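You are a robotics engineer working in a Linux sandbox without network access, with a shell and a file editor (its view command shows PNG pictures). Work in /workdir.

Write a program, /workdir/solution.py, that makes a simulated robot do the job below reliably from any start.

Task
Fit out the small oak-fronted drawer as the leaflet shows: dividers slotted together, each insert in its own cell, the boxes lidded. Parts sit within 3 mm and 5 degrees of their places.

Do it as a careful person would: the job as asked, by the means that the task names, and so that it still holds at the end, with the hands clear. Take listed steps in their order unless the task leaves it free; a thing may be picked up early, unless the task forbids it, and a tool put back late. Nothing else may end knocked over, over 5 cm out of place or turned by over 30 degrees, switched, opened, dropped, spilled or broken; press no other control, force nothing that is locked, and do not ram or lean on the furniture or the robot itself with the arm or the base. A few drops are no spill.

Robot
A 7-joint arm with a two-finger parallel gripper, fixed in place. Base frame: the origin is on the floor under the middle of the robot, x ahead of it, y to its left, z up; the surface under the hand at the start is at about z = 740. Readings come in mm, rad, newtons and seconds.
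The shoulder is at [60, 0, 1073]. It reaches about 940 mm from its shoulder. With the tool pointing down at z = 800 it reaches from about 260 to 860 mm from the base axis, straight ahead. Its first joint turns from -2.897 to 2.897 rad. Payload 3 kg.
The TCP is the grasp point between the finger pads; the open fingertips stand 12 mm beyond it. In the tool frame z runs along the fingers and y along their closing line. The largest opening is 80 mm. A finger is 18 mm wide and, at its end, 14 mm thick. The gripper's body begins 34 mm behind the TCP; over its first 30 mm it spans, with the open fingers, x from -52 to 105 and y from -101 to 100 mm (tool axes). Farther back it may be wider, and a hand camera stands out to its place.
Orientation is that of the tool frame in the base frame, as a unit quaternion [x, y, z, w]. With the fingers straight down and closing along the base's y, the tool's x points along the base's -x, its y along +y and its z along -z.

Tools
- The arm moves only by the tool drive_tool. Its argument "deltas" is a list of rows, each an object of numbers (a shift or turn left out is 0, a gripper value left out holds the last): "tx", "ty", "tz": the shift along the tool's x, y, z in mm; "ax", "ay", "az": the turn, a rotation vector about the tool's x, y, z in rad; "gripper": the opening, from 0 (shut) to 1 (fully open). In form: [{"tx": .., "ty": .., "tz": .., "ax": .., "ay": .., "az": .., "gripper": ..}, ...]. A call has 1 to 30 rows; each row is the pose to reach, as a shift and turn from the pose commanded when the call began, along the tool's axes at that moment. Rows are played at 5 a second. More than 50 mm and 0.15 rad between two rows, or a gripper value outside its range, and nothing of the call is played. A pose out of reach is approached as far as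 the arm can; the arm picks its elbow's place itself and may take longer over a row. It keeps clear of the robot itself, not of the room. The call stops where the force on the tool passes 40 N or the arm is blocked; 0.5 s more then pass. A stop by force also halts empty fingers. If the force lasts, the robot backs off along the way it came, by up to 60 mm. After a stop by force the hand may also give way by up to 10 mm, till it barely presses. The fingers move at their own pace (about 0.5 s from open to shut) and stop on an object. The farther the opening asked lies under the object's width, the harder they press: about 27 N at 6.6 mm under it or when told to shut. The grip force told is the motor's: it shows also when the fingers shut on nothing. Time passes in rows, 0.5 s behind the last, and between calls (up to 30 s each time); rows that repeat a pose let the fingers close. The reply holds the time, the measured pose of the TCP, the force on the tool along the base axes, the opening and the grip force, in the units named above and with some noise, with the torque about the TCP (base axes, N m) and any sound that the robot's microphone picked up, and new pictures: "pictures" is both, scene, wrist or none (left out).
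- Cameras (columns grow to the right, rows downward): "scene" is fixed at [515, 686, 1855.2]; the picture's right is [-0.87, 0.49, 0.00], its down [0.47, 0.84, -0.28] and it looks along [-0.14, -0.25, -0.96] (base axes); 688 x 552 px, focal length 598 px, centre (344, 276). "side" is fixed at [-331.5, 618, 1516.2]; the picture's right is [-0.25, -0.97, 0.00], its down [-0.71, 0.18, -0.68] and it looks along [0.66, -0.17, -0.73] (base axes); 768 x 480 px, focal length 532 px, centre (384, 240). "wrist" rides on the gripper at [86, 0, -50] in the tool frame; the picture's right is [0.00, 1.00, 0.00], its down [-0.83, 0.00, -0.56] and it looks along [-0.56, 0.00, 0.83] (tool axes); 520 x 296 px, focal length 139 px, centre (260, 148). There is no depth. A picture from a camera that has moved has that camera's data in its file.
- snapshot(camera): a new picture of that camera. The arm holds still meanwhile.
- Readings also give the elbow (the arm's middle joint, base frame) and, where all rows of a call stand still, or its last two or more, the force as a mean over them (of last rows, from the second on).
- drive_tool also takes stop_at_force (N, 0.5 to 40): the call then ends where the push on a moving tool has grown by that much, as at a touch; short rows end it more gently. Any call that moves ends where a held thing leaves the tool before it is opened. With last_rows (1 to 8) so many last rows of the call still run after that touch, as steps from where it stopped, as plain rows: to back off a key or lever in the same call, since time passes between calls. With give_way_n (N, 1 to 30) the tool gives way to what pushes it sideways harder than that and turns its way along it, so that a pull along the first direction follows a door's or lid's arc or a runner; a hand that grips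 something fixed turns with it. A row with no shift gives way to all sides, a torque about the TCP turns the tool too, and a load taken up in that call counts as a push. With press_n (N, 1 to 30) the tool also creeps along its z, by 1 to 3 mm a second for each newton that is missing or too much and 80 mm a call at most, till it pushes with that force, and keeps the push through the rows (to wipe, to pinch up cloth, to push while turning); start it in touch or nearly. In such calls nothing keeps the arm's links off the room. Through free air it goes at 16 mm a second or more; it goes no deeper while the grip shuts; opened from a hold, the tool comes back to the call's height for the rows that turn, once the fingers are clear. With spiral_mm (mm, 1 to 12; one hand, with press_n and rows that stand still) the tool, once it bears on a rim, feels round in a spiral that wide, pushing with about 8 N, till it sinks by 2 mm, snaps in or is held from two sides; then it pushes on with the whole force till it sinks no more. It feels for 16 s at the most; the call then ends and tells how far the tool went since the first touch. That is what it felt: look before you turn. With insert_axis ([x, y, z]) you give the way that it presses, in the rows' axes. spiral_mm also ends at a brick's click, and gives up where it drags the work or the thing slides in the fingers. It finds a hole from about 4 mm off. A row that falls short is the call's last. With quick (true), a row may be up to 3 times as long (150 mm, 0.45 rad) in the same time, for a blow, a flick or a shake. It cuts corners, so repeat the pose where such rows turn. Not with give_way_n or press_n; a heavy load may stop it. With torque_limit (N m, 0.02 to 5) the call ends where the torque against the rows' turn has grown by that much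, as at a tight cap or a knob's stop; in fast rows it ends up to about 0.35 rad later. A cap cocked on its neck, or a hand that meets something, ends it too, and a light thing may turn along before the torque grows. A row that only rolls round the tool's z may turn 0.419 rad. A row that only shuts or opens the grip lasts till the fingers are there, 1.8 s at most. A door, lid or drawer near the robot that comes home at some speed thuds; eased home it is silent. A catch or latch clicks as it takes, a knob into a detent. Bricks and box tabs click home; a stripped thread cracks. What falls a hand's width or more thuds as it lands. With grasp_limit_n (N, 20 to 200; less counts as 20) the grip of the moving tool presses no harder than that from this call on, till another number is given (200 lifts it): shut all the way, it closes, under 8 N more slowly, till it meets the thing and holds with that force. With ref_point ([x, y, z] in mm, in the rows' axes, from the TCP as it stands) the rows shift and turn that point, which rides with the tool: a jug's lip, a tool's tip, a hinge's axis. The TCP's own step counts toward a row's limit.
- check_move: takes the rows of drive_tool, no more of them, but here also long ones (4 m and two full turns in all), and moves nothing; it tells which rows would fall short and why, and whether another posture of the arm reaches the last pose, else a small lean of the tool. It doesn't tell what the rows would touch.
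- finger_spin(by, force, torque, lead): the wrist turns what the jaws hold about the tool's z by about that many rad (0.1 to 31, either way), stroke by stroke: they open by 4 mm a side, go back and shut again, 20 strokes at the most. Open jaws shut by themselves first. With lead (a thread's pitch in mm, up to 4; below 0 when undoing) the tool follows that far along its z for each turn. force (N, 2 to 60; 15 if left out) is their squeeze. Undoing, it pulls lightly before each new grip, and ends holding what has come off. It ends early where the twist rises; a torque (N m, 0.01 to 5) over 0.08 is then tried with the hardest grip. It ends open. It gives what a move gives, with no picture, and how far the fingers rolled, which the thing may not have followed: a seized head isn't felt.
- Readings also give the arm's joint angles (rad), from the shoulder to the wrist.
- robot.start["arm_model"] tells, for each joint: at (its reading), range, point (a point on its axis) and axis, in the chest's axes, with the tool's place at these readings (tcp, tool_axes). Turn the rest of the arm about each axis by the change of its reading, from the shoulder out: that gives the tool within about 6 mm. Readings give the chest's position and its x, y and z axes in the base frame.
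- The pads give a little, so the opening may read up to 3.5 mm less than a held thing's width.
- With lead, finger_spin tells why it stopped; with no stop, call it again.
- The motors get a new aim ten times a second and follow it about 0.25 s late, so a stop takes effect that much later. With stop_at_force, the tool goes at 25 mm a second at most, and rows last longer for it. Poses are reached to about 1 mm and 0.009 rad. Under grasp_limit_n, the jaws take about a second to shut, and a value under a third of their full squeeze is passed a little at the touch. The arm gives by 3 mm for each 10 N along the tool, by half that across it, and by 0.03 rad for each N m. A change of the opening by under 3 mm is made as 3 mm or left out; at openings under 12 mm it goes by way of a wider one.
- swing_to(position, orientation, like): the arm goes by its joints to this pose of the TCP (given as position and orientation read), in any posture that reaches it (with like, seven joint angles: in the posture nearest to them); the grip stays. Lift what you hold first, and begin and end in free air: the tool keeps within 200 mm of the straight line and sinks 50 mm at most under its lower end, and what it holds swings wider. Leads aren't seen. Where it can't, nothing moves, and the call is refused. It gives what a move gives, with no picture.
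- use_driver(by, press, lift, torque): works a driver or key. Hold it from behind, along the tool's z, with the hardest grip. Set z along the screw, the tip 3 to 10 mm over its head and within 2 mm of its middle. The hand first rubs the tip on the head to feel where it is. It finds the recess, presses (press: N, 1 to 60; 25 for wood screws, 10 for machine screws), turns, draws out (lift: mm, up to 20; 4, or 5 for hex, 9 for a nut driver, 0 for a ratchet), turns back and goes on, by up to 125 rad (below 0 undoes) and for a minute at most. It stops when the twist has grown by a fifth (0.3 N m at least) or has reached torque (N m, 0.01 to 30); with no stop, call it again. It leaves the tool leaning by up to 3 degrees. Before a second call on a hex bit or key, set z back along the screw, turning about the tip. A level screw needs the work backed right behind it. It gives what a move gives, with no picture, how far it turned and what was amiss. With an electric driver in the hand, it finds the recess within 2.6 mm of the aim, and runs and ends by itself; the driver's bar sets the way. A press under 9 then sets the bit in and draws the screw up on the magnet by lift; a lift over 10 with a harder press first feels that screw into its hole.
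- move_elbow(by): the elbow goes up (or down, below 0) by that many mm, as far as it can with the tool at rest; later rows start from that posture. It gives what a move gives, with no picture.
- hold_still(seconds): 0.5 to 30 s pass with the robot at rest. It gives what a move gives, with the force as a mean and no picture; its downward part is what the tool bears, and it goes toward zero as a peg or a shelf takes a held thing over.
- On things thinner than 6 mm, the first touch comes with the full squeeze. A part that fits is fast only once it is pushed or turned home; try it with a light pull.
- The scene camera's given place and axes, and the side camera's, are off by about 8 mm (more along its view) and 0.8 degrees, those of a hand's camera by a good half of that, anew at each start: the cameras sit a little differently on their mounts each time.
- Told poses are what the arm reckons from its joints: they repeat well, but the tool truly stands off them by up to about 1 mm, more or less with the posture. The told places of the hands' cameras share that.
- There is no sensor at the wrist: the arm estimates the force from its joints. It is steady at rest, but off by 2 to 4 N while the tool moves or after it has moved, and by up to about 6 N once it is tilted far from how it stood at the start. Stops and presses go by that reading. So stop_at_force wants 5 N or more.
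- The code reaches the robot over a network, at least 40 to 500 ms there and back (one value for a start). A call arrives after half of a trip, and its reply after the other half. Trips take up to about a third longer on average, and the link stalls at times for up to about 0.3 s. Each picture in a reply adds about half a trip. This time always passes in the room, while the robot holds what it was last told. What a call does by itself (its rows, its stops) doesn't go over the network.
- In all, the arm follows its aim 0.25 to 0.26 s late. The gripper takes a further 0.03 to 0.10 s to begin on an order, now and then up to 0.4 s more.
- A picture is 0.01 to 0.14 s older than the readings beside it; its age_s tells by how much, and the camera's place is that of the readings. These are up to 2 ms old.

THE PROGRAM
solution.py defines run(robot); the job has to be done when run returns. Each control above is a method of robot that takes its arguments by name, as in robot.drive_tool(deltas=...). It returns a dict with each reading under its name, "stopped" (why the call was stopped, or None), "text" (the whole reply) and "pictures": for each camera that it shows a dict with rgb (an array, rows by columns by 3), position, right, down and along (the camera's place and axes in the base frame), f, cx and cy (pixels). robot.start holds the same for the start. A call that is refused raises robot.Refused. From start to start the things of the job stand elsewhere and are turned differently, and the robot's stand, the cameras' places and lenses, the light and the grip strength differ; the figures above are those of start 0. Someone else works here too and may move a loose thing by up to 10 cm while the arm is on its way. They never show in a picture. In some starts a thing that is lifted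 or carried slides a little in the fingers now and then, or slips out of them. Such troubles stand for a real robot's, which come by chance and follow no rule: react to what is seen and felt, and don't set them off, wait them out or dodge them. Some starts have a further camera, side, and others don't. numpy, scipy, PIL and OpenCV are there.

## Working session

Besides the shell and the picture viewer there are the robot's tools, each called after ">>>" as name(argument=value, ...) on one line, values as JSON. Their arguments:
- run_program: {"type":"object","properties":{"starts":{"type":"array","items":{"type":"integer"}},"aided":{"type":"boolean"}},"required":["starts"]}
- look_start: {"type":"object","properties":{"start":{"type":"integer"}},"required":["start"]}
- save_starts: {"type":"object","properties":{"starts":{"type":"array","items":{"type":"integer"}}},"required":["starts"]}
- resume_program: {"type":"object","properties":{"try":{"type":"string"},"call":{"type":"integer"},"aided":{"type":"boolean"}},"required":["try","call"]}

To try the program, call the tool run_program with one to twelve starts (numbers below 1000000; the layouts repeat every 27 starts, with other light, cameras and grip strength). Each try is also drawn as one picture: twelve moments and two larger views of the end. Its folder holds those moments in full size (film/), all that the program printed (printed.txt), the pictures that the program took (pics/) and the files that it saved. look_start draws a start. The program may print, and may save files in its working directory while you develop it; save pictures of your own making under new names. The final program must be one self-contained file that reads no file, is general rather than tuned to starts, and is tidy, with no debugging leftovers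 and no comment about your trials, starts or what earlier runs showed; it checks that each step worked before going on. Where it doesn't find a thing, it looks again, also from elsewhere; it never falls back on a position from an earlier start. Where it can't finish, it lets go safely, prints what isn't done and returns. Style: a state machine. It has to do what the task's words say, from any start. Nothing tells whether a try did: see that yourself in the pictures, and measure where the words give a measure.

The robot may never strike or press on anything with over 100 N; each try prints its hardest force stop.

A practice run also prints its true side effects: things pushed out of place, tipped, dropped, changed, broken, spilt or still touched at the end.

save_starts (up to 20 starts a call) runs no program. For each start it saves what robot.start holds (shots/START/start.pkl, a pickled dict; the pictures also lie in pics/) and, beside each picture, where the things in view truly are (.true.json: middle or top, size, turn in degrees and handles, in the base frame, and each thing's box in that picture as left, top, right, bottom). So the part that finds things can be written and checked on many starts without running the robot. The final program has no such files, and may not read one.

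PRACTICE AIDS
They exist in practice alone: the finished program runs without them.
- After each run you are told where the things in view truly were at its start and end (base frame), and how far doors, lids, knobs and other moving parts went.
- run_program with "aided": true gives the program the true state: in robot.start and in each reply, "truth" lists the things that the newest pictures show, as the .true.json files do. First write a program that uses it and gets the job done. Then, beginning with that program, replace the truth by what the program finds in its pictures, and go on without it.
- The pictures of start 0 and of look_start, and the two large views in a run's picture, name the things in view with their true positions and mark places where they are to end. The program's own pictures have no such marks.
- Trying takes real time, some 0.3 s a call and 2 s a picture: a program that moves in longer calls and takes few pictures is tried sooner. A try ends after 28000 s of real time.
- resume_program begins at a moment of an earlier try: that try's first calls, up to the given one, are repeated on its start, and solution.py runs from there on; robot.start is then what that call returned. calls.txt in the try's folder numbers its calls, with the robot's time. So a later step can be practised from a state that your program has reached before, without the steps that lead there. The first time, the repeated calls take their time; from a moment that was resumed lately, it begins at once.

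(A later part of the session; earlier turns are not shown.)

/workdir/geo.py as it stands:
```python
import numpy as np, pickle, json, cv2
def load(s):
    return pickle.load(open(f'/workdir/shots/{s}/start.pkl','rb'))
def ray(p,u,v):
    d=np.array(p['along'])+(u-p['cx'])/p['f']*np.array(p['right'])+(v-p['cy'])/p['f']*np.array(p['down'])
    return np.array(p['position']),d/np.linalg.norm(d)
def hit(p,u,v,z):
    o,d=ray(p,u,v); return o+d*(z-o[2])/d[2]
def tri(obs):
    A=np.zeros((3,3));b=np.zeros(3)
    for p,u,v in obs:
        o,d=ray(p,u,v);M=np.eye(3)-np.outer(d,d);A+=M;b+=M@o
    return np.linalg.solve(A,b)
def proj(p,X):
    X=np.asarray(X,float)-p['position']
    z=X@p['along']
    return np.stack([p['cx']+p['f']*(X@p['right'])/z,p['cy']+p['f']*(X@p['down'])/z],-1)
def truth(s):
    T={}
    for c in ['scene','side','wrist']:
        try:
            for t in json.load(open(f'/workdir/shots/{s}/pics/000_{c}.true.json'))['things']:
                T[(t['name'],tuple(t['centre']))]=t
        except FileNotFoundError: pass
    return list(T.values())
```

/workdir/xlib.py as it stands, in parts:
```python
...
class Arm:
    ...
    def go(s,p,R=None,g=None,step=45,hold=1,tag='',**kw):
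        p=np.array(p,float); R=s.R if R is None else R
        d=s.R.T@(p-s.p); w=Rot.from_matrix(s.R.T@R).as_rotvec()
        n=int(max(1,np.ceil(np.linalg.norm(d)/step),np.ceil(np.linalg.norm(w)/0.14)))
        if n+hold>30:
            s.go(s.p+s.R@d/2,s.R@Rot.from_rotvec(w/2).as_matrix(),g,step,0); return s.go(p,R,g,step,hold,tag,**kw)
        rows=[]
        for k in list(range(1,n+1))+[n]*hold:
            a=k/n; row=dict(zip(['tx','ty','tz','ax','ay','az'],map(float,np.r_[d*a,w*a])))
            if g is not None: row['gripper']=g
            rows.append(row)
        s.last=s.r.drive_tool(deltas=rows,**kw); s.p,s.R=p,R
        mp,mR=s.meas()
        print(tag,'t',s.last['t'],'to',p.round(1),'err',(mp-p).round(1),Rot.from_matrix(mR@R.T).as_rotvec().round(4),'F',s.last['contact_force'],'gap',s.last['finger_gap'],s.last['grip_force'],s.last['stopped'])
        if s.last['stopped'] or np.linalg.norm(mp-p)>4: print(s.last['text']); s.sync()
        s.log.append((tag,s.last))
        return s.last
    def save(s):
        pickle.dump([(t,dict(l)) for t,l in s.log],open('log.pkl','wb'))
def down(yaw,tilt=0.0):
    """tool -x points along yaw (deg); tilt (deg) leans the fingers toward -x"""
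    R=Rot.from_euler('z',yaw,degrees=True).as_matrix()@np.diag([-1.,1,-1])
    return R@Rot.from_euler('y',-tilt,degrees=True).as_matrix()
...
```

>>> run_program(starts=[0,1,3,5,8,10,14], aided=true)

```text
start 0: the program ran to its end; ended at 72 s after 40 calls; force stops 0; side effects: none; picture: runs/007_start0/film.png
truly, at the start (base frame, mm): long divider middle [108.0, 740.0, 766.0], turned 45.0 degrees; long divider middle [197.0, 651.0, 766.0], turned 45.0 degrees; short divider middle [79.0, 770.0, 766.0], turned 45.0 degrees; short divider middle [138.0, 711.0, 766.0], turned 45.0 degrees; short divider middle [168.0, 681.0, 766.0], turned 45.0 degrees; walnut box middle [787.0, 499.0, 768.0], turned 119.0 degrees; walnut lid middle [380.0, 222.0, 754.0], turned 126.0 degrees; walnut box middle [600.0, 53.0, 768.0], turned 58.0 degrees; walnut lid middle [506.0, 100.0, 754.0], turned 52.0 degrees; walnut box middle [713.0, 213.0, 768.0], turned -29.0 degrees; walnut lid middle [665.0, 117.0, 754.0], turned 46.0 degrees; steel brush cup middle [534.0, 360.0, 783.0], turned 65.0 degrees; cherry lipstick block middle [471.0, 264.0, 774.0], turned -144.0 degrees; steel brush cup middle [702.0, 322.0, 783.0], turned 51.0 degrees; cherry lipstick block middle [613.0, 172.0, 774.0], turned -42.0 degrees; black ring stand middle [584.0, 254.0, 776.0], turned -38.0 degrees
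truly, at the end (base frame, mm): long divider middle [108.0, 740.0, 766.0], turned 45.0 degrees; long divider middle [197.0, 651.0, 766.0], turned 45.0 degrees; short divider middle [79.0, 770.0, 766.0], turned 45.0 degrees; short divider middle [138.0, 711.0, 766.0], turned 45.0 degrees; short divider middle [168.0, 681.0, 766.0], turned 45.0 degrees; walnut box middle [787.0, 499.0, 768.0], turned 119.0 degrees; walnut lid middle [380.0, 222.0, 754.0], turned 126.0 degrees; walnut box middle [600.0, 53.0, 768.0], turned 58.0 degrees; walnut lid middle [506.0, 100.0, 754.0], turned 52.0 degrees; walnut box middle [713.0, 213.0, 768.0], turned -29.0 degrees; walnut lid middle [665.0, 117.0, 754.0], turned 46.0 degrees; steel brush cup middle [534.0, 360.0, 783.0], turned 65.0 degrees; cherry lipstick block middle [471.0, 264.0, 774.0], turned -144.0 degrees; steel brush cup middle [702.0, 322.0, 783.0], turned 51.0 degrees; cherry lipstick block middle [613.0, 172.0, 774.0], turned -42.0 degrees; black ring stand middle [584.0, 254.0, 776.0], turned -38.0 degrees

fine t 44.5 to [380.4 480.1 900. ] err [-0.3 -0.3 -0.4] [-0.0004 -0.0063  0.0035] F [1.1, -1.1, 1.7] gap 80.0 0.0 None
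fine t 45.9 to [380.6 480.1 900. ] err [-0.5 -0.3 -0.3] [-0.0004 -0.0063  0.0025] F [1.1, -1.2, 1.7] gap 80.0 0.1 None
fine t 47.3 to [380.8 480.1 900. ] err [-0.7 -0.3 -0.4] [-0.0004 -0.0063  0.0015] F [1.1, -1.2, 1.7] gap 80.0 0.0 None
fine t 48.6 to [381.  480.1 900. ] err [-0.9 -0.3 -0.4] [-0.0004 -0.0063  0.0005] F [1.1, -1.2, 1.7] gap 80.0 0.2 None
fine t 50.0 to [381.2 480.1 900. ] err [-1.1 -0.3 -0.4] [-0.0004 -0.0063 -0.0005] F [1.1, -1.2, 1.7] gap 80.0 0.1 None
fine t 51.4 to [381.4 480.1 900. ] err [-1.3 -0.3 -0.4] [-0.0004 -0.0063 -0.0015] F [1.1, -1.3, 1.6] gap 80.0 0.2 None
fine t 52.7 to [381.6 480.1 900. ] err [-0.6  0.2 -0.6] [-0.0004 -0.0063 -0.0025] F [0.8, -1.8, 1.4] gap 80.0 0.1 None
fine t 54.2 to [381.4 480.1 900. ] err [-0.5  0.2 -0.5] [-0.0004 -0.0063 -0.0015] F [0.8, -1.8, 1.4] gap 80.0 0.0 None
fine t 55.5 to [381.2 480.1 900. ] err [-0.3  0.2 -0.5] [-0.0004 -0.0063 -0.0005] F [0.8, -1.8, 1.5] gap 80.0 0.1 None
fine t 56.9 to [381.  480.1 900. ] err [-0.1  0.2 -0.5] [-0.0004 -0.0063  0.0005] F [0.8, -1.9, 1.4] gap 80.0 0.0 None
fine t 58.2 to [380.8 480.1 900. ] err [ 0.1  0.2 -0.5] [-0.0004 -0.0063  0.0015] F [0.7, -1.9, 1.4] gap 80.0 0.0 None
fine t 59.6 to [380.6 480.1 900. ] err [ 0.3  0.2 -0.5] [-0.0004 -0.0063  0.0025] F [0.8, -1.9, 1.4] gap 80.0 0.1 None
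fine t 61.0 to [380.4 480.1 900. ] err [ 0.5  0.2 -0.5] [-0.0004 -0.0063  0.0035] F [0.8, -1.8, 1.4] gap 80.0 0.1 None
fine t 62.4 to [380.2 480.1 900. ] err [-0.5 -0.2 -0.3] [-0.0004 -0.0063  0.0045] F [1.1, -1.4, 1.5] gap 80.0 0.2 None
fine t 63.8 to [380.  480.1 900. ] err [-0.2 -0.2 -0.3] [-0.0004 -0.0063  0.0055] F [1.2, -1.5, 1.5] gap 80.0 0.0 None
fine t 65.2 to [380.  480.1 897. ] err [-0.4 -0.2  0.2] [-0.0004 -0.0063  0.0055] F [1.7, -1.4, 1.1] gap 80.0 0.0 None
fine t 66.5 to [380.  480.1 894. ] err [-0.2  0.1 -0.3] [-0.0004 -0.0063  0.0055] F [1.3, -0.7, 1.0] gap 80.0 0.1 None
fine t 67.9 to [380.  480.1 891. ] err [-0.2 -0.1 -0.1] [-0.0004 -0.0063  0.0055] F [0.7, -0.4, 0.0] gap 80.0 0.0 None
fine t 69.2 to [380.  480.1 888. ] err [-0.5 -0.1 -0.2] [-0.0004 -0.0063  0.0055] F [1.2, 0.1, 0.3] gap 80.0 0.1 None
fine t 70.6 to [380.  480.1 885. ] err [-0.1  0.  -0.1] [-0.0004 -0.0063  0.0055] F [1.2, -0.5, 0.2] gap 80.0 0.0 None
fine t 72.0 to [380.  480.1 882. ] err [ 0.2 -0.5 -0.2] [-0.0015 -0.0037 -0.0034] F [1.5, -0.8, -0.2] gap 80.0 0.1 None

start 1: the program ran to its end; ended at 32 s after 10 calls; force stops 0; side effects: none; picture: runs/007_start1/film.png
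truly, at the start (base frame, mm): long divider middle [38.0, 670.0, 766.0], turned 45.0 degrees; long divider middle [127.0, 581.0, 766.0], turned 45.0 degrees; short divider middle [8.0, 699.0, 766.0], turned 45.0 degrees; short divider middle [67.0, 640.0, 766.0], turned 45.0 degrees; short divider middle [97.0, 610.0, 766.0], turned 45.0 degrees; walnut box middle [445.0, 250.0, 768.0], turned -54.0 degrees; walnut lid middle [505.0, 184.0, 754.0], turned 67.0 degrees; walnut box middle [571.0, -39.0, 768.0], turned -116.0 degrees; walnut lid middle [361.0, 181.0, 754.0], turned -21.0 degrees; walnut box middle [511.0, 322.0, 768.0], turned -140.0 degrees; walnut lid middle [438.0, 100.0, 754.0], turned -29.0 degrees; steel brush cup middle [655.0, 368.0, 783.0], turned -125.0 degrees; cherry lipstick block middle [790.0, 235.0, 774.0], turned -86.0 degrees; steel brush cup middle [625.0, 242.0, 783.0], turned -23.0 degrees; cherry lipstick block middle [549.0, 98.0, 774.0], turned 135.0 degrees; black ring stand middle [645.0, 58.0, 776.0], turned -26.0 degrees
truly, at the end (base frame, mm): long divider middle [38.0, 670.0, 766.0], turned 45.0 degrees; long divider middle [127.0, 581.0, 766.0], turned 45.0 degrees; short divider middle [8.0, 699.0, 766.0], turned 45.0 degrees; short divider middle [67.0, 640.0, 766.0], turned 45.0 degrees; short divider middle [97.0, 610.0, 766.0], turned 45.0 degrees; walnut box middle [445.0, 250.0, 768.0], turned -54.0 degrees; walnut lid middle [505.0, 184.0, 754.0], turned 67.0 degrees; walnut box middle [571.0, -39.0, 768.0], turned -116.0 degrees; walnut lid middle [361.0, 181.0, 754.0], turned -21.0 degrees; walnut box middle [511.0, 322.0, 768.0], turned -140.0 degrees; walnut lid middle [438.0, 100.0, 754.0], turned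 -29.0 degrees; steel brush cup middle [655.0, 368.0, 783.0], turned -125.0 degrees; cherry lipstick block middle [790.0, 235.0, 774.0], turned -86.0 degrees; steel brush cup middle [625.0, 242.0, 783.0], turned -23.0 degrees; cherry lipstick block middle [549.0, 98.0, 774.0], turned 135.0 degrees; black ring stand middle [645.0, 58.0, 776.0], turned -26.0 degrees
over t 3.0 to [285.  426.3 993.6] err [-0.5  0.  -0.1] [-0.0003 -0.0011  0.0022] F [0.1, 1.0, 0.9] gap 79.9 0.0 None
rack t 6.0 to [ 73.9 646.5 899.4] err [-0.7 -0.3 -0.2] [-0.0006 -0.0037  0.0015] F [0.7, 0.4, 1.5] gap 79.9 0.2 None
cal t 8.9 to [308.6 466.5 875.8] err [-0.1 -0.3  0.5] [ 0.0024  0.0018 -0.0013] F [-0.5, 3.0, 0.7] gap 79.9 0.2 None
cal t 11.7 to [300.8 442.  865.8] err [-0.2 -0.4  0.6] [ 0.0013 -0.0005  0.0035] F [1.0, 1.3, 2.4] gap 79.9 0.0 None
cal t 15.5 to [278.1 427.9 880. ] err [-0.2 -0.3  0.1] [-0.0008 -0.0018  0.0014] F [0.2, 1.1, 1.4] gap 79.9 0.1 None
cal t 18.5 to [278.3 426.7 899.4] err [-0.5  0.2 -0. ] [-0.004   0.0003 -0.0013] F [-0.2, 3.2, 0.7] gap 79.9 0.0 None
cal t 22.7 to [310.6 423.9 958.3] err [-0.2  0.2  0.3] [ 0.0057 -0.0018  0.0048] F [0.9, 1.8, 0.2] gap 79.9 0.0 None
parts t 25.6 to [473.4 204.5 979.4] err [ 0.1  0.1 -0.3] [ 0.0032  0.0022 -0.0013] F [0.5, 1.0, 0.7] gap 79.9 0.1 None
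parts t 27.9 to [ 620.4  175.7 1002.7] err [ 0.5 -0.1  0. ] [-0.0025 -0.0024 -0.0009] F [-0.4, 0.1, 1.6] gap 79.9 0.0 None
parts t 31.6 to [540.  144.9 979.4] err [-0.6  0.   0.5] [-0.0015  0.0005  0.0041] F [0.4, 2.1, 1.3] gap 79.9 0.0 None

start 3: the program ran to its end; ended at 26 s after 10 calls; force stops 0; side effects: none; picture: runs/007_start3/film.png
truly, at the start (base frame, mm): long divider middle [179.0, 670.0, 766.0], turned 45.0 degrees; long divider middle [268.0, 580.0, 766.0], turned 45.0 degrees; short divider middle [149.0, 699.0, 766.0], turned 45.0 degrees; short divider middle [209.0, 640.0, 766.0], turned 45.0 degrees; short divider middle [238.0, 610.0, 766.0], turned 45.0 degrees; walnut box middle [778.0, 456.0, 768.0], turned 102.0 degrees; walnut lid middle [478.0, 172.0, 754.0], turned -45.0 degrees; walnut box middle [714.0, 214.0, 768.0], turned -30.0 degrees; walnut lid middle [527.0, 110.0, 754.0], turned 144.0 degrees; walnut box middle [855.0, 107.0, 768.0], turned 103.0 degrees; walnut lid middle [596.0, 54.0, 754.0], turned -61.0 degrees; steel brush cup middle [627.0, 310.0, 783.0], turned 99.0 degrees; cherry lipstick block middle [587.0, 194.0, 774.0], turned -24.0 degrees; steel brush cup middle [814.0, 237.0, 783.0], turned -46.0 degrees; cherry lipstick block middle [720.0, -9.0, 774.0], turned -33.0 degrees; black ring stand middle [663.0, 113.0, 776.0], turned 141.0 degrees
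truly, at the end (base frame, mm): long divider middle [179.0, 670.0, 766.0], turned 45.0 degrees; long divider middle [268.0, 580.0, 766.0], turned 45.0 degrees; short divider middle [149.0, 699.0, 766.0], turned 45.0 degrees; short divider middle [209.0, 640.0, 766.0], turned 45.0 degrees; short divider middle [238.0, 610.0, 766.0], turned 45.0 degrees; walnut box middle [778.0, 456.0, 768.0], turned 102.0 degrees; walnut lid middle [478.0, 172.0, 754.0], turned -45.0 degrees; walnut box middle [714.0, 214.0, 768.0], turned -30.0 degrees; walnut lid middle [527.0, 110.0, 754.0], turned 144.0 degrees; walnut box middle [855.0, 107.0, 768.0], turned 103.0 degrees; walnut lid middle [596.0, 54.0, 754.0], turned -61.0 degrees; steel brush cup middle [627.0, 310.0, 783.0], turned 99.0 degrees; cherry lipstick block middle [587.0, 194.0, 774.0], turned -24.0 degrees; steel brush cup middle [814.0, 237.0, 783.0], turned -46.0 degrees; cherry lipstick block middle [720.0, -9.0, 774.0], turned -33.0 degrees; black ring stand middle [663.0, 113.0, 776.0], turned 141.0 degrees
over t 2.2 to [426.2 426.1 993.6] err [-0.2  0.2 -0.6] [0.0033 0.0004 0.0015] F [0.3, 0.0, 0.4] gap 80.1 0.1 None
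rack t 4.7 to [215.1 646.3 899.4] err [-0.4  0.6 -0.1] [0.0016 0.0015 0.0008] F [-0.1, 0.1, -0.6] gap 80.1 0.1 None
cal t 7.1 to [449.8 466.3 875.8] err [-0.2  0.1 -0.3] [ 0.0021 -0.0042 -0.0013] F [-0.2, -0.8, -0.9] gap 80.1 0.1 None
cal t 9.3 to [442.  441.8 865.8] err [-0.4  0.2  0.4] [ 0.0038 -0.0017  0.0016] F [1.1, -0.3, -0.9] gap 80.1 0.0 None
cal t 12.5 to [419.3 427.7 880. ] err [-0.   0.6  0.2] [-0.0008 -0.0018 -0.0005] F [0.1, 0.2, -1.0] gap 80.1 0.1 None
cal t 14.9 to [419.5 426.5 899.4] err [-0.4 -0.1  0.6] [0.0014 0.003  0.0014] F [-0.8, -0.2, -1.2] gap 80.1 0.1 None
cal t 18.5 to [451.8 423.7 958.3] err [-0.2 -0.1  0.2] [ 0.0016 -0.0038  0.0023] F [-0.4, 0.1, 0.9] gap 80.1 0.1 None
parts t 20.7 to [614.6 204.3 979.4] err [-0.2 -0.3 -0.3] [-0.0016 -0.0019 -0.0005] F [0.6, -0.1, 0.7] gap 80.1 0.0 None
parts t 23.1 to [ 761.6  175.5 1002.7] err [-0.2  0.2 -1. ] [ 0.0018 -0.0037 -0.001 ] F [-0.2, -0.8, -0.5] gap 80.1 0.0 None
parts t 26.1 to [681.2 144.7 979.4] err [ 0.2  1.  -1.4] [0.0013 0.0009 0.0042] F [0.4, 0.3, 0.7] gap 80.1 0.1 None

start 5: the program ran to its end; ended at 26 s after 10 calls; force stops 0; side effects: none; picture: runs/007_start5/film.png
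truly, at the start (base frame, mm): long divider middle [38.0, 740.0, 766.0], turned 45.0 degrees; long divider middle [127.0, 651.0, 766.0], turned 45.0 degrees; short divider middle [8.0, 770.0, 766.0], turned 45.0 degrees; short divider middle [67.0, 711.0, 766.0], turned 45.0 degrees; short divider middle [97.0, 681.0, 766.0], turned 45.0 degrees; walnut box middle [428.0, 609.0, 768.0], turned 105.0 degrees; walnut lid middle [154.0, 383.0, 754.0], turned 40.0 degrees; walnut box middle [513.0, 224.0, 768.0], turned -71.0 degrees; walnut lid middle [268.0, 270.0, 754.0], turned -138.0 degrees; walnut box middle [713.0, 454.0, 768.0], turned -14.0 degrees; walnut lid middle [552.0, 110.0, 754.0], turned -66.0 degrees; steel brush cup middle [522.0, 371.0, 783.0], turned -29.0 degrees; cherry lipstick block middle [564.0, 491.0, 774.0], turned -21.0 degrees; steel brush cup middle [698.0, 177.0, 783.0], turned 1.0 degrees; cherry lipstick block middle [447.0, 319.0, 774.0], turned 111.0 degrees; black ring stand middle [353.0, 229.0, 776.0], turned 95.0 degrees
truly, at the end (base frame, mm): long divider middle [38.0, 740.0, 766.0], turned 45.0 degrees; long divider middle [127.0, 651.0, 766.0], turned 45.0 degrees; short divider middle [8.0, 770.0, 766.0], turned 45.0 degrees; short divider middle [67.0, 711.0, 766.0], turned 45.0 degrees; short divider middle [97.0, 681.0, 766.0], turned 45.0 degrees; walnut box middle [428.0, 609.0, 768.0], turned 105.0 degrees; walnut lid middle [154.0, 383.0, 754.0], turned 40.0 degrees; walnut box middle [513.0, 224.0, 768.0], turned -71.0 degrees; walnut lid middle [268.0, 270.0, 754.0], turned -138.0 degrees; walnut box middle [713.0, 454.0, 768.0], turned -14.0 degrees; walnut lid middle [552.0, 110.0, 754.0], turned -66.0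 degrees; steel brush cup middle [522.0, 371.0, 783.0], turned -29.0 degrees; cherry lipstick block middle [564.0, 491.0, 774.0], turned -21.0 degrees; steel brush cup middle [698.0, 177.0, 783.0], turned 1.0 degrees; cherry lipstick block middle [447.0, 319.0, 774.0], turned 111.0 degrees; black ring stand middle [353.0, 229.0, 776.0], turned 95.0 degrees
over t 2.2 to [285.  496.9 993.6] err [-0.6  0.7 -0.2] [-0.0035 -0.0003 -0.0013] F [-1.1, 1.1, -0.5] gap 80.0 0.1 None
rack t 4.8 to [ 73.9 717.1 899.4] err [-0.8  0.2 -0.1] [-0.0005  0.0007 -0.0008] F [0.4, 2.7, -0.7] gap 80.0 0.0 None
cal t 7.0 to [308.6 537.1 875.8] err [ 0.1  0.2 -0.2] [ 0.0005 -0.0001  0.0008] F [0.7, 2.7, -0.2] gap 80.0 0.1 None
cal t 9.3 to [300.8 512.6 865.8] err [-0.6 -0.5  0.3] [0.0031 0.0002 0.0034] F [0.2, 2.1, 0.9] gap 80.0 0.1 None
cal t 12.5 to [278.1 498.5 880. ] err [-0.2  0.3  0.6] [ 0.0018 -0.0008 -0.0005] F [0.5, 2.6, -1.9] gap 80.0 0.0 None
cal t 15.0 to [278.3 497.3 899.4] err [-0.5  0.   0.1] [0.0031 0.0032 0.0037] F [-1.5, 2.2, 0.9] gap 80.0 0.0 None
cal t 18.6 to [310.6 494.5 958.3] err [-0.1 -0.1  0.3] [0.0016 0.0017 0.0011] F [0.9, 1.4, -1.4] gap 80.0 0.1 None
parts t 21.0 to [473.4 275.1 979.4] err [-0.1 -0.2  0.1] [ 0.0048 -0.0017 -0.0018] F [-0.1, 0.5, 0.8] gap 80.0 0.0 None
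parts t 22.8 to [ 620.4  246.3 1002.7] err [ 0.5 -0.2  0.2] [-0.0009 -0.0001 -0.001 ] F [0.0, 2.3, 1.1] gap 80.0 0.0 None
parts t 25.9 to [540.  215.5 979.4] err [ 0.1 -0.5 -0. ] [ 0.0057 -0.0003  0.0017] F [0.7, 0.6, 0.5] gap 80.0 0.0 None

start 8: the program ran to its end; ended at 29 s after 10 calls; force stops 0; side effects: none; picture: runs/007_start8/film.png
truly, at the start (base frame, mm): long divider middle [250.0, 599.0, 766.0], turned 45.0 degrees; long divider middle [339.0, 510.0, 766.0], turned 45.0 degrees; short divider middle [220.0, 629.0, 766.0], turned 45.0 degrees; short divider middle [279.0, 569.0, 766.0], turned 45.0 degrees; short divider middle [309.0, 539.0, 766.0], turned 45.0 degrees; walnut box middle [608.0, 488.0, 768.0], turned 115.0 degrees; walnut lid middle [628.0, 164.0, 754.0], turned -13.0 degrees; walnut box middle [837.0, 117.0, 768.0], turned 52.0 degrees; walnut lid middle [659.0, 53.0, 754.0], turned -41.0 degrees; walnut box middle [701.0, 403.0, 768.0], turned -49.0 degrees; walnut lid middle [758.0, -100.0, 754.0], turned -176.0 degrees; steel brush cup middle [752.0, 285.0, 783.0], turned 35.0 degrees; cherry lipstick block middle [685.0, 233.0, 774.0], turned -50.0 degrees; steel brush cup middle [922.0, 237.0, 783.0], turned 59.0 degrees; cherry lipstick block middle [784.0, 24.0, 774.0], turned -160.0 degrees; black ring stand middle [717.0, 124.0, 776.0], turned -57.0 degrees
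truly, at the end (base frame, mm): long divider middle [250.0, 599.0, 766.0], turned 45.0 degrees; long divider middle [339.0, 510.0, 766.0], turned 45.0 degrees; short divider middle [220.0, 629.0, 766.0], turned 45.0 degrees; short divider middle [279.0, 569.0, 766.0], turned 45.0 degrees; short divider middle [309.0, 539.0, 766.0], turned 45.0 degrees; walnut box middle [608.0, 488.0, 768.0], turned 115.0 degrees; walnut lid middle [628.0, 164.0, 754.0], turned -13.0 degrees; walnut box middle [837.0, 117.0, 768.0], turned 52.0 degrees; walnut lid middle [659.0, 53.0, 754.0], turned -41.0 degrees; walnut box middle [701.0, 403.0, 768.0], turned -49.0 degrees; walnut lid middle [758.0, -100.0, 754.0], turned -176.0 degrees; steel brush cup middle [752.0, 285.0, 783.0], turned 35.0 degrees; cherry lipstick block middle [685.0, 233.0, 774.0], turned -50.0 degrees; steel brush cup middle [922.0, 237.0, 783.0], turned 59.0 degrees; cherry lipstick block middle [784.0, 24.0, 774.0], turned -160.0 degrees; black ring stand middle [717.0, 124.0, 776.0], turned -57.0 degrees
over t 2.3 to [497.  355.5 993.6] err [-0.1 -0.7 -0. ] [ 0.0015  0.0039 -0.0006] F [-0.7, -0.9, -0.1] gap 79.9 0.0 None
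rack t 5.2 to [285.9 575.7 899.4] err [-0.7 -0.1 -0. ] [-0.0023 -0.0001 -0.0006] F [1.7, -1.8, -1.5] gap 79.9 0.1 None
cal t 7.8 to [520.6 395.7 875.8] err [-0.2 -0.6 -0.2] [ 0.0006 -0.0021  0.0028] F [-1.5, -0.7, -0.4] gap 79.9 0.0 None
cal t 10.3 to [512.8 371.2 865.8] err [-0.1 -0.4 -0.1] [ 0.0021  0.002  -0.0004] F [-1.1, 1.8, 0.6] gap 79.9 0.0 None
cal t 13.8 to [490.1 357.1 880. ] err [-0.2  0.4  0. ] [-0.0029  0.0034  0.004 ] F [0.5, -0.9, -0.3] gap 79.9 0.0 None
cal t 16.6 to [490.3 355.9 899.4] err [-0.4 -0.3  0.3] [-0.0043 -0.0017  0.0026] F [-2.2, -1.1, -3.2] gap 79.9 0.0 None
cal t 20.5 to [522.6 353.1 958.3] err [ 0.2 -0.3 -0. ] [ 0.0002 -0.0009 -0.0041] F [0.2, -1.1, -0.3] gap 79.9 0.1 None
parts t 23.0 to [685.4 133.7 979.4] err [ 0.1  0.1 -0. ] [0.0034 0.0023 0.0006] F [-1.1, 0.3, -0.6] gap 79.9 0.1 None
parts t 25.1 to [ 832.4  104.9 1002.7] err [-5.8  0.9 -1.5] [0.0006 0.0064 0.013 ] F [-1.3, -0.9, -0.6] gap 79.9 0.2 None
t: 25.1
position: [826.6, 105.8, 1001.2]
orientation: [-0.18, 0.983, -0.007, -0.046]
contact_force: [-1.3, -0.9, -0.6]
ft_torque: [0.17, -0.11, -0.02]
finger_gap: 79.9
grip_force: 0.2
joint angles: [0.222, 1.145, -0.307, 0.433, 0.257, 1.672, -0.271]
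elbow: [378.0, 46.1, 1132.0]
out of reach, approached as far as the arm can: row 4 (row 4: the arm is stretched; short by 6.0 mm and 0.017 rad)
joints allow a turn about the tool's z of: [2.269, -3.491]
chest position: [0.1, 0.0, 1072.9]
chest axes: [[1.0, -0.0001, 0.0], [0.0001, 1.0, 0.0], [0.0, 0.0, 1.0]]
parts t 28.6 to [752.   74.1 979.4] err [-0.7 -0.3  0.1] [-0.0071 -0.0027  0.0076] F [0.3, -0.3, -1.4] gap 79.9 0.0 None

start 10: the program ran to its end; ended at 29 s after 10 calls; force stops 0; side effects: none; picture: runs/007_start10/film.png
truly, at the start (base frame, mm): long divider middle [600.0, 247.0, 766.0], turned 0.0 degrees; long divider middle [600.0, 121.0, 766.0], turned 0.0 degrees; short divider middle [600.0, 289.0, 766.0], turned 0.0 degrees; short divider middle [600.0, 205.0, 766.0], turned 0.0 degrees; short divider middle [600.0, 163.0, 766.0], turned 0.0 degrees; walnut box middle [727.0, -541.0, 768.0], turned -93.0 degrees; walnut lid middle [448.0, -321.0, 754.0], turned -4.0 degrees; walnut box middle [713.0, -408.0, 768.0], turned -87.0 degrees; walnut lid middle [530.0, -396.0, 754.0], turned -176.0 degrees; walnut box middle [580.0, -527.0, 768.0], turned 148.0 degrees; walnut lid middle [443.0, -443.0, 754.0], turned -82.0 degrees; steel brush cup middle [885.0, -359.0, 783.0], turned -20.0 degrees; cherry lipstick block middle [431.0, -234.0, 774.0], turned -20.0 degrees; steel brush cup middle [595.0, -312.0, 783.0], turned 20.0 degrees; cherry lipstick block middle [769.0, -246.0, 774.0], turned 76.0 degrees; black ring stand middle [458.0, -629.0, 776.0], turned -139.0 degrees
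truly, at the end (base frame, mm): long divider middle [600.0, 247.0, 766.0], turned 0.0 degrees; long divider middle [600.0, 121.0, 766.0], turned 0.0 degrees; short divider middle [600.0, 289.0, 766.0], turned 0.0 degrees; short divider middle [600.0, 205.0, 766.0], turned 0.0 degrees; short divider middle [600.0, 163.0, 766.0], turned 0.0 degrees; walnut box middle [727.0, -541.0, 768.0], turned -93.0 degrees; walnut lid middle [448.0, -321.0, 754.0], turned -4.0 degrees; walnut box middle [713.0, -408.0, 768.0], turned -87.0 degrees; walnut lid middle [530.0, -396.0, 754.0], turned -176.0 degrees; walnut box middle [580.0, -527.0, 768.0], turned 148.0 degrees; walnut lid middle [443.0, -443.0, 754.0], turned -82.0 degrees; steel brush cup middle [885.0, -359.0, 783.0], turned -20.0 degrees; cherry lipstick block middle [431.0, -234.0, 774.0], turned -20.0 degrees; steel brush cup middle [595.0, -312.0, 783.0], turned 20.0 degrees; cherry lipstick block middle [769.0, -246.0, 774.0], turned 76.0 degrees; black ring stand middle [458.0, -629.0, 776.0], turned -139.0 degrees
over t 2.3 to [ 602.7 -100.   993.6] err [-0.1  0.8 -0.4] [-0.0023  0.0026 -0.0016] F [-1.4, -0.1, -0.1] gap 80.0 0.0 None
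rack t 5.2 to [609.1 205.  899.4] err [-0.9  0.4  0.1] [-0.0022 -0.0009 -0.0017] F [-1.4, -1.0, -0.8] gap 80.0 0.1 None
cal t 7.6 to [647.9 -88.2 875.8] err [-0.7 -0.3 -0.2] [-0.0008 -0.0016 -0.0044] F [-1.6, -0.2, -0.6] gap 80.0 0.1 None
cal t 10.3 to [ 625.  -100.   865.8] err [-0.2 -0.2 -0.5] [-0.0018 -0.0043  0.0022] F [-1.0, -0.7, 0.7] gap 80.0 0.0 None
cal t 13.8 to [599. -94. 880.] err [-0.4  0.3 -0.2] [-0.0042  0.0014  0.    ] F [0.4, 2.0, 0.2] gap 80.0 0.2 None
cal t 16.5 to [598.3 -94.9 899.4] err [-0.8  0.1 -0.1] [-0.0002  0.0024  0.0031] F [-1.0, 0.5, -0.5] gap 80.0 0.0 None
cal t 20.4 to [ 619.2 -119.8  958.3] err [-0.5  0.3 -0.2] [-0.0053 -0.     -0.0022] F [0.4, -0.5, -1.5] gap 80.0 0.1 None
parts t 23.1 to [ 579.1 -390.   979.4] err [-0.  -0.2 -0.4] [-0.0017  0.003   0.0022] F [-0.7, 0.2, 0.7] gap 80.0 0.0 None
parts t 25.0 to [ 662.7 -514.4 1002.7] err [-12.5  16.5  -3.8] [0.0034 0.0181 0.0535] F [-1.1, -0.9, -0.2] gap 80.0 0.0 None
t: 25.0
position: [650.2, -497.9, 998.9]
orientation: [0.19, 0.98, 0.008, -0.052]
contact_force: [-1.1, -0.9, -0.2]
ft_torque: [0.06, 0.02, -0.04]
finger_gap: 80.0
grip_force: 0.0
joint angles: [-0.696, 1.087, 0.016, 0.525, -0.051, 1.628, -0.305]
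elbow: [305.1, -203.0, 1147.1]
out of reach, approached as far as the arm can: row 4 (row 4: the arm is stretched; short by 21.0 mm and 0.052 rad)
joints allow a turn about the tool's z of: [2.443, -3.316]
chest position: [-0.2, 0.0, 1073.0]
chest axes: [[1.0, 0.0, 0.0001], [0.0, 1.0, 0.0], [-0.0001, 0.0, 1.0]]
parts t 28.7 to [ 584.1 -479.3  979.4] err [0.8 0.2 0.3] [-0.0022  0.0011  0.0011] F [-0.8, -0.8, -1.3] gap 80.0 0.1 None

start 14: the program ran to its end; ended at 31 s after 10 calls; force stops 0; side effects: none; picture: runs/007_start14/film.png
truly, at the start (base frame, mm): long divider middle [38.0, 740.0, 766.0], turned 45.0 degrees; long divider middle [127.0, 651.0, 766.0], turned 45.0 degrees; short divider middle [8.0, 770.0, 766.0], turned 45.0 degrees; short divider middle [67.0, 711.0, 766.0], turned 45.0 degrees; short divider middle [97.0, 681.0, 766.0], turned 45.0 degrees; walnut box middle [671.0, 538.0, 768.0], turned 136.0 degrees; walnut lid middle [345.0, 211.0, 754.0], turned -66.0 degrees; walnut box middle [498.0, 287.0, 768.0], turned 145.0 degrees; walnut lid middle [476.0, 198.0, 754.0], turned -45.0 degrees; walnut box middle [752.0, 365.0, 768.0], turned -36.0 degrees; walnut lid middle [505.0, 80.0, 754.0], turned 94.0 degrees; steel brush cup middle [562.0, 371.0, 783.0], turned -51.0 degrees; cherry lipstick block middle [649.0, 145.0, 774.0], turned 10.0 degrees; steel brush cup middle [538.0, 551.0, 783.0], turned -29.0 degrees; cherry lipstick block middle [588.0, 221.0, 774.0], turned 87.0 degrees; black ring stand middle [386.0, 289.0, 776.0], turned 131.0 degrees
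truly, at the end (base frame, mm): long divider middle [38.0, 740.0, 766.0], turned 45.0 degrees; long divider middle [127.0, 651.0, 766.0], turned 45.0 degrees; short divider middle [8.0, 770.0, 766.0], turned 45.0 degrees; short divider middle [67.0, 711.0, 766.0], turned 45.0 degrees; short divider middle [97.0, 681.0, 766.0], turned 45.0 degrees; walnut box middle [671.0, 538.0, 768.0], turned 136.0 degrees; walnut lid middle [345.0, 211.0, 754.0], turned -66.0 degrees; walnut box middle [498.0, 287.0, 768.0], turned 145.0 degrees; walnut lid middle [476.0, 198.0, 754.0], turned -45.0 degrees; walnut box middle [752.0, 365.0, 768.0], turned -36.0 degrees; walnut lid middle [505.0, 80.0, 754.0], turned 94.0 degrees; steel brush cup middle [562.0, 371.0, 783.0], turned -51.0 degrees; cherry lipstick block middle [649.0, 145.0, 774.0], turned 10.0 degrees; steel brush cup middle [538.0, 551.0, 783.0], turned -29.0 degrees; cherry lipstick block middle [588.0, 221.0, 774.0], turned 87.0 degrees; black ring stand middle [386.0, 289.0, 776.0], turned 131.0 degrees
over t 2.3 to [285.  496.9 993.6] err [-0.4  0.6  0.1] [0.0043 0.0033 0.0018] F [-1.4, -1.4, 1.4] gap 80.2 0.2 None
rack t 4.9 to [ 73.9 717.1 899.4] err [-0.8  0.2 -0.1] [-0.0021  0.      0.0013] F [-0.7, -1.6, -0.5] gap 80.2 0.1 None
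cal t 8.1 to [308.6 537.1 875.8] err [-0.9  0.3 -0. ] [0.0025 0.0018 0.0007] F [-0.2, -0.6, 0.2] gap 80.2 0.0 None
cal t 10.6 to [300.8 512.6 865.8] err [-0.8  0.3  0.1] [-0.0021  0.0024  0.0035] F [-0.7, 1.1, 0.6] gap 80.2 0.0 None
cal t 14.1 to [278.1 498.5 880. ] err [-1.   0.6  0.1] [ 0.0011 -0.0026 -0.0005] F [0.2, 0.2, 0.4] gap 80.2 0.1 None
cal t 16.8 to [278.3 497.3 899.4] err [-0.6  0.7 -0.1] [ 0.0036 -0.0007  0.0036] F [-1.0, 0.5, -0.5] gap 80.2 0.0 None
cal t 21.4 to [310.6 494.5 958.3] err [-0.4  0.3 -0.7] [-0.0012 -0.0011  0.0017] F [-1.9, -0.7, 0.3] gap 80.2 0.1 None
parts t 23.9 to [473.4 275.1 979.4] err [-0.1 -0.1 -0. ] [0.0026 0.0041 0.0005] F [-1.0, 0.4, 0.5] gap 80.2 0.0 None
parts t 26.6 to [ 620.4  246.3 1002.7] err [-1.   0.4  0. ] [0.0008 0.0022 0.0009] F [0.1, 0.6, -0.3] gap 80.2 0.2 None
parts t 30.7 to [540.  215.5 979.4] err [-0.6 -0.3 -1. ] [-0.0014 -0.0002 -0.0014] F [-0.8, 1.5, 0.8] gap 80.2 0.0 None
```

```bash
cd /workdir; cat > an1.py <<'E'
from fit1 import *
import re
L=pickle.load(open('runs/007_start0/log.pkl','rb'))
pr=[l for l in open('runs/007_start0/printed.txt') if l.startswith('fine')]
F=[l for t,l in L if t=='fine']
np.set_printoptions(precision=2,suppress=True,linewidth=200)
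w=F[0]['pictures']['wrist'];R0=np.c_[w['right'],w['down'],w['along']]; q0=np.array(F[0]['joint angles'])
for l,p in zip(F,pr):
    w=l['pictures']['wrist'];R=np.c_[w['right'],w['down'],w['along']]
    print(re.search(r'to (\[.*?\])',p).group(1),re.search(r'\] (\[[^\]]*?\]) F',p).group(1),np.array(l['position'])-[380,480,900],Rot.from_matrix(R@R0.T).as_rotvec()*1000,((np.array(l['joint angles'])-q0)*1000).round().astype(int))
E
python3 an1.py | tail -29
```

```text
[380. 480. 900.] [ 0.0011 -0.0026 -0.0005] [ 0.   0.5 -0.1] [-0.  0.  0.] [0 0 0 0 0 0 0]
[380.  479.5 900.1] [ 0.0022 -0.0052 -0.001 ] [-0.7 -0.3 -0.1] [ 0.19 -0.2  -0.47] [-2 -4  0  5  2  0  0]
[380.7 479.8 900.2] [ 0.0011 -0.0026 -0.0033] [ 0.7 -0.2  0.2] [-1.22  6.94  0.29] [-5  0  2 -4  7  9 -9]
[380. 480. 900.] [ 0.     -0.     -0.0038] [-0.2  0.1  0.2] [-1.39  7.11  0.11] [-5  0  4 -4  7  9 -7]
[380.2 479.9 899.8] [-0.0011  0.0026 -0.0062] [-0.1  0.1  0.2] [-1.32  7.1   0.06] [-5  0  4 -4  7  9 -7]
[380.3 479.8 899.6] [-0.0007 -0.0018 -0.0003] [ 0.3 -0.3 -0.4] [ 0.62 -0.63  5.88] [-4  0  2  1 -1 -2 -7]
[380.  480.1 900. ] [-0.0004 -0.0063  0.0055] [ 0.1 -0.2 -0.3] [ 0.7  -0.81  5.98] [-4  0  2  1 -1 -2 -7]
[380.2 480.1 900. ] [-0.0004 -0.0063  0.0045] [ 0.1 -0.2 -0.3] [ 0.7  -0.77  6.04] [-4  0  2  1 -1 -2 -7]
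[380.4 480.1 900. ] [-0.0004 -0.0063  0.0035] [ 0.1 -0.2 -0.4] [ 0.67 -0.74  6.  ] [-4  0  2  1 -1 -2 -7]
[380.6 480.1 900. ] [-0.0004 -0.0063  0.0025] [ 0.1 -0.2 -0.3] [ 0.7  -0.77  6.04] [-4  0  2  1 -1 -2 -7]
[380.8 480.1 900. ] [-0.0004 -0.0063  0.0015] [ 0.1 -0.2 -0.4] [ 0.67 -0.74  6.04] [-4  0  2  1 -1 -2 -7]
[381.  480.1 900. ] [-0.0004 -0.0063  0.0005] [ 0.1 -0.2 -0.4] [ 0.67 -0.74  6.04] [-4  0  2  1 -1 -2 -7]
[381.2 480.1 900. ] [-0.0004 -0.0063 -0.0005] [ 0.1 -0.2 -0.4] [ 0.7  -0.77  6.04] [-4  0  2  1 -1 -2 -7]
[381.4 480.1 900. ] [-0.0004 -0.0063 -0.0015] [ 0.1 -0.2 -0.4] [ 0.67 -0.74  6.04] [-4  0  2  1 -1 -2 -7]
[381.6 480.1 900. ] [-0.0004 -0.0063 -0.0025] [ 1.   0.3 -0.6] [ 0.7  -0.73  5.87] [-4  1  0  0 -1  0 -7]
[381.4 480.1 900. ] [-0.0004 -0.0063 -0.0015] [ 0.9  0.3 -0.5] [ 0.7  -0.81  5.98] [-4  1  0  0 -1  0 -7]
[381.2 480.1 900. ] [-0.0004 -0.0063 -0.0005] [ 0.9  0.3 -0.5] [ 0.7  -0.81  5.98] [-4  1  0  0 -1  0 -7]
[381.  480.1 900. ] [-0.0004 -0.0063  0.0005] [ 0.9  0.3 -0.5] [ 0.7  -0.81  5.95] [-4  1  0  0 -1  0 -7]
[380.8 480.1 900. ] [-0.0004 -0.0063  0.0015] [ 0.9  0.3 -0.5] [ 0.7  -0.81  6.02] [-4  1  0  0 -1  0 -7]
[380.6 480.1 900. ] [-0.0004 -0.0063  0.0025] [ 0.9  0.3 -0.5] [ 0.7  -0.77  6.  ] [-4  1  0  0 -1  0 -7]
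[380.4 480.1 900. ] [-0.0004 -0.0063  0.0035] [ 0.9  0.3 -0.5] [ 0.7  -0.79  5.92] [-4  1  0  0 -1  0 -7]
[380.2 480.1 900. ] [-0.0004 -0.0063  0.0045] [-0.3 -0.1 -0.3] [ 0.44 -0.52  6.21] [-4 -2  2  3  0 -2 -5]
[380.  480.1 900. ] [-0.0004 -0.0063  0.0055] [-0.2 -0.1 -0.3] [ 0.43 -0.43  6.11] [-4 -2  2  3  0 -2 -5]
[380.  480.1 897. ] [-0.0004 -0.0063  0.0055] [-0.4 -0.1 -2.8] [ 0.65 -0.72  5.94] [-2  3  0  3 -3 -7 -3]
[380.  480.1 894. ] [-0.0004 -0.0063  0.0055] [-0.2  0.2 -6.3] [ 0.44 -0.79  5.93] [  0  10  -1   3  -8 -12   0]
[380.  480.1 891. ] [-0.0004 -0.0063  0.0055] [-0.2  0.  -9.1] [ 0.58 -0.4   6.24] [  2  15  -5   5 -12 -19   4]
[380.  480.1 888. ] [-0.0004 -0.0063  0.0055] [ -0.5   0.  -12.2] [ 0.62 -0.23  5.88] [  3  22  -7   5 -17 -25   5]
[380.  480.1 885. ] [-0.0004 -0.0063  0.0055] [ -0.1   0.1 -15.1] [ 0.81 -0.89  6.47] [  5  27  -8   5 -21 -30   9]
[380.  480.1 882. ] [-0.0015 -0.0037 -0.0034] [  0.2  -0.4 -18.2] [ 0.21  0.54 -2.21] [ 37  29 -43   5  -5 -39   5]
```

```bash
cd /workdir; sed -i 's/^        print(tag,/        if 0: print(tag,/; s/s.log.append((tag,s.last))/s.last["cmd"]=(p,R); s.log.append((tag,s.last))/' xlib.py; cat xlib.py > solution.py; cat >> solution.py <<'E'
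def run(robot):
    a=Arm(robot)
    Z=lambda t:Rot.from_rotvec([0,0,t]).as_matrix()
    R=down(90); P=np.array([380,480,900.])
    a.go(P+[0,0,40],R); a.go(P,R,step=10,pictures='wrist',tag='0')
    for k in list(range(1,11))+list(range(9,-1,-1)): a.go(P,Z(.002*k)@R,pictures='wrist',tag='yaw')
    for k in list(range(1,11))+list(range(9,-1,-1)): a.go(P+[.3*k,0,0],R,tag='x')
    for k in range(8):
        a.go(P+[0,0,20],Z(.1)@R); a.go(P+[.25*k,0,0],Z(.0015*k)@R,pictures='wrist',tag='away')
    for k in range(8):
        a.go(P+[0,0,20],Z(.0015*k)@R); a.go(P+[.25*k,0,0],Z(.0015*k)@R,pictures='wrist',tag='up')
    for k in range(8):
        a.go(P,R); a.go(P+[.25*k,0,0],Z(.0015*k)@R,pictures='wrist',tag='force',stop_at_force=10)
    a.save()
E
cat > an2.py <<'E'
import pickle,sys,numpy as np
from scipy.spatial.transform import Rotation as Rot
np.set_printoptions(precision=2,suppress=True,linewidth=200)
L=[(t,l) for t,l in pickle.load(open(sys.argv[1]+'/log.pkl','rb')) if t]
def cr(l):
    w=l['pictures']['wrist'];return np.c_[w['right'],w['down'],w['along']]
R0=cr(L[0][1]); P,Rc=L[0][1]['cmd']; q0=np.array(L[0][1]['joint angles'])
for t,l in L:
    print(t,l['cmd'][0]-P,Rot.from_matrix(l['cmd'][1]@Rc.T).as_rotvec()*1000,'->',l['position']-P,Rot.from_matrix(cr(l)@R0.T).as_rotvec()*1000 if l['pictures'] else '',((np.array(l['joint angles'])-q0)*1000).round().astype(int))
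E
```

```text
(no output)
```

>>> run_program(starts=[0])

```text
start 0: the program ran to its end; ended at 119 s after 90 calls; force stops 0; side effects: none; picture: runs/008_start0/film.png
truly, at the start (base frame, mm): long divider middle [108.0, 740.0, 766.0], turned 45.0 degrees; long divider middle [197.0, 651.0, 766.0], turned 45.0 degrees; short divider middle [79.0, 770.0, 766.0], turned 45.0 degrees; short divider middle [138.0, 711.0, 766.0], turned 45.0 degrees; short divider middle [168.0, 681.0, 766.0], turned 45.0 degrees; walnut box middle [787.0, 499.0, 768.0], turned 119.0 degrees; walnut lid middle [380.0, 222.0, 754.0], turned 126.0 degrees; walnut box middle [600.0, 53.0, 768.0], turned 58.0 degrees; walnut lid middle [506.0, 100.0, 754.0], turned 52.0 degrees; walnut box middle [713.0, 213.0, 768.0], turned -29.0 degrees; walnut lid middle [665.0, 117.0, 754.0], turned 46.0 degrees; steel brush cup middle [534.0, 360.0, 783.0], turned 65.0 degrees; cherry lipstick block middle [471.0, 264.0, 774.0], turned -144.0 degrees; steel brush cup middle [702.0, 322.0, 783.0], turned 51.0 degrees; cherry lipstick block middle [613.0, 172.0, 774.0], turned -42.0 degrees; black ring stand middle [584.0, 254.0, 776.0], turned -38.0 degrees
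truly, at the end (base frame, mm): long divider middle [108.0, 740.0, 766.0], turned 45.0 degrees; long divider middle [197.0, 651.0, 766.0], turned 45.0 degrees; short divider middle [79.0, 770.0, 766.0], turned 45.0 degrees; short divider middle [138.0, 711.0, 766.0], turned 45.0 degrees; short divider middle [168.0, 681.0, 766.0], turned 45.0 degrees; walnut box middle [787.0, 499.0, 768.0], turned 119.0 degrees; walnut lid middle [380.0, 222.0, 754.0], turned 126.0 degrees; walnut box middle [600.0, 53.0, 768.0], turned 58.0 degrees; walnut lid middle [506.0, 100.0, 754.0], turned 52.0 degrees; walnut box middle [713.0, 213.0, 768.0], turned -29.0 degrees; walnut lid middle [665.0, 117.0, 754.0], turned 46.0 degrees; steel brush cup middle [534.0, 360.0, 783.0], turned 65.0 degrees; cherry lipstick block middle [471.0, 264.0, 774.0], turned -144.0 degrees; steel brush cup middle [702.0, 322.0, 783.0], turned 51.0 degrees; cherry lipstick block middle [613.0, 172.0, 774.0], turned -42.0 degrees; black ring stand middle [584.0, 254.0, 776.0], turned -38.0 degrees
```

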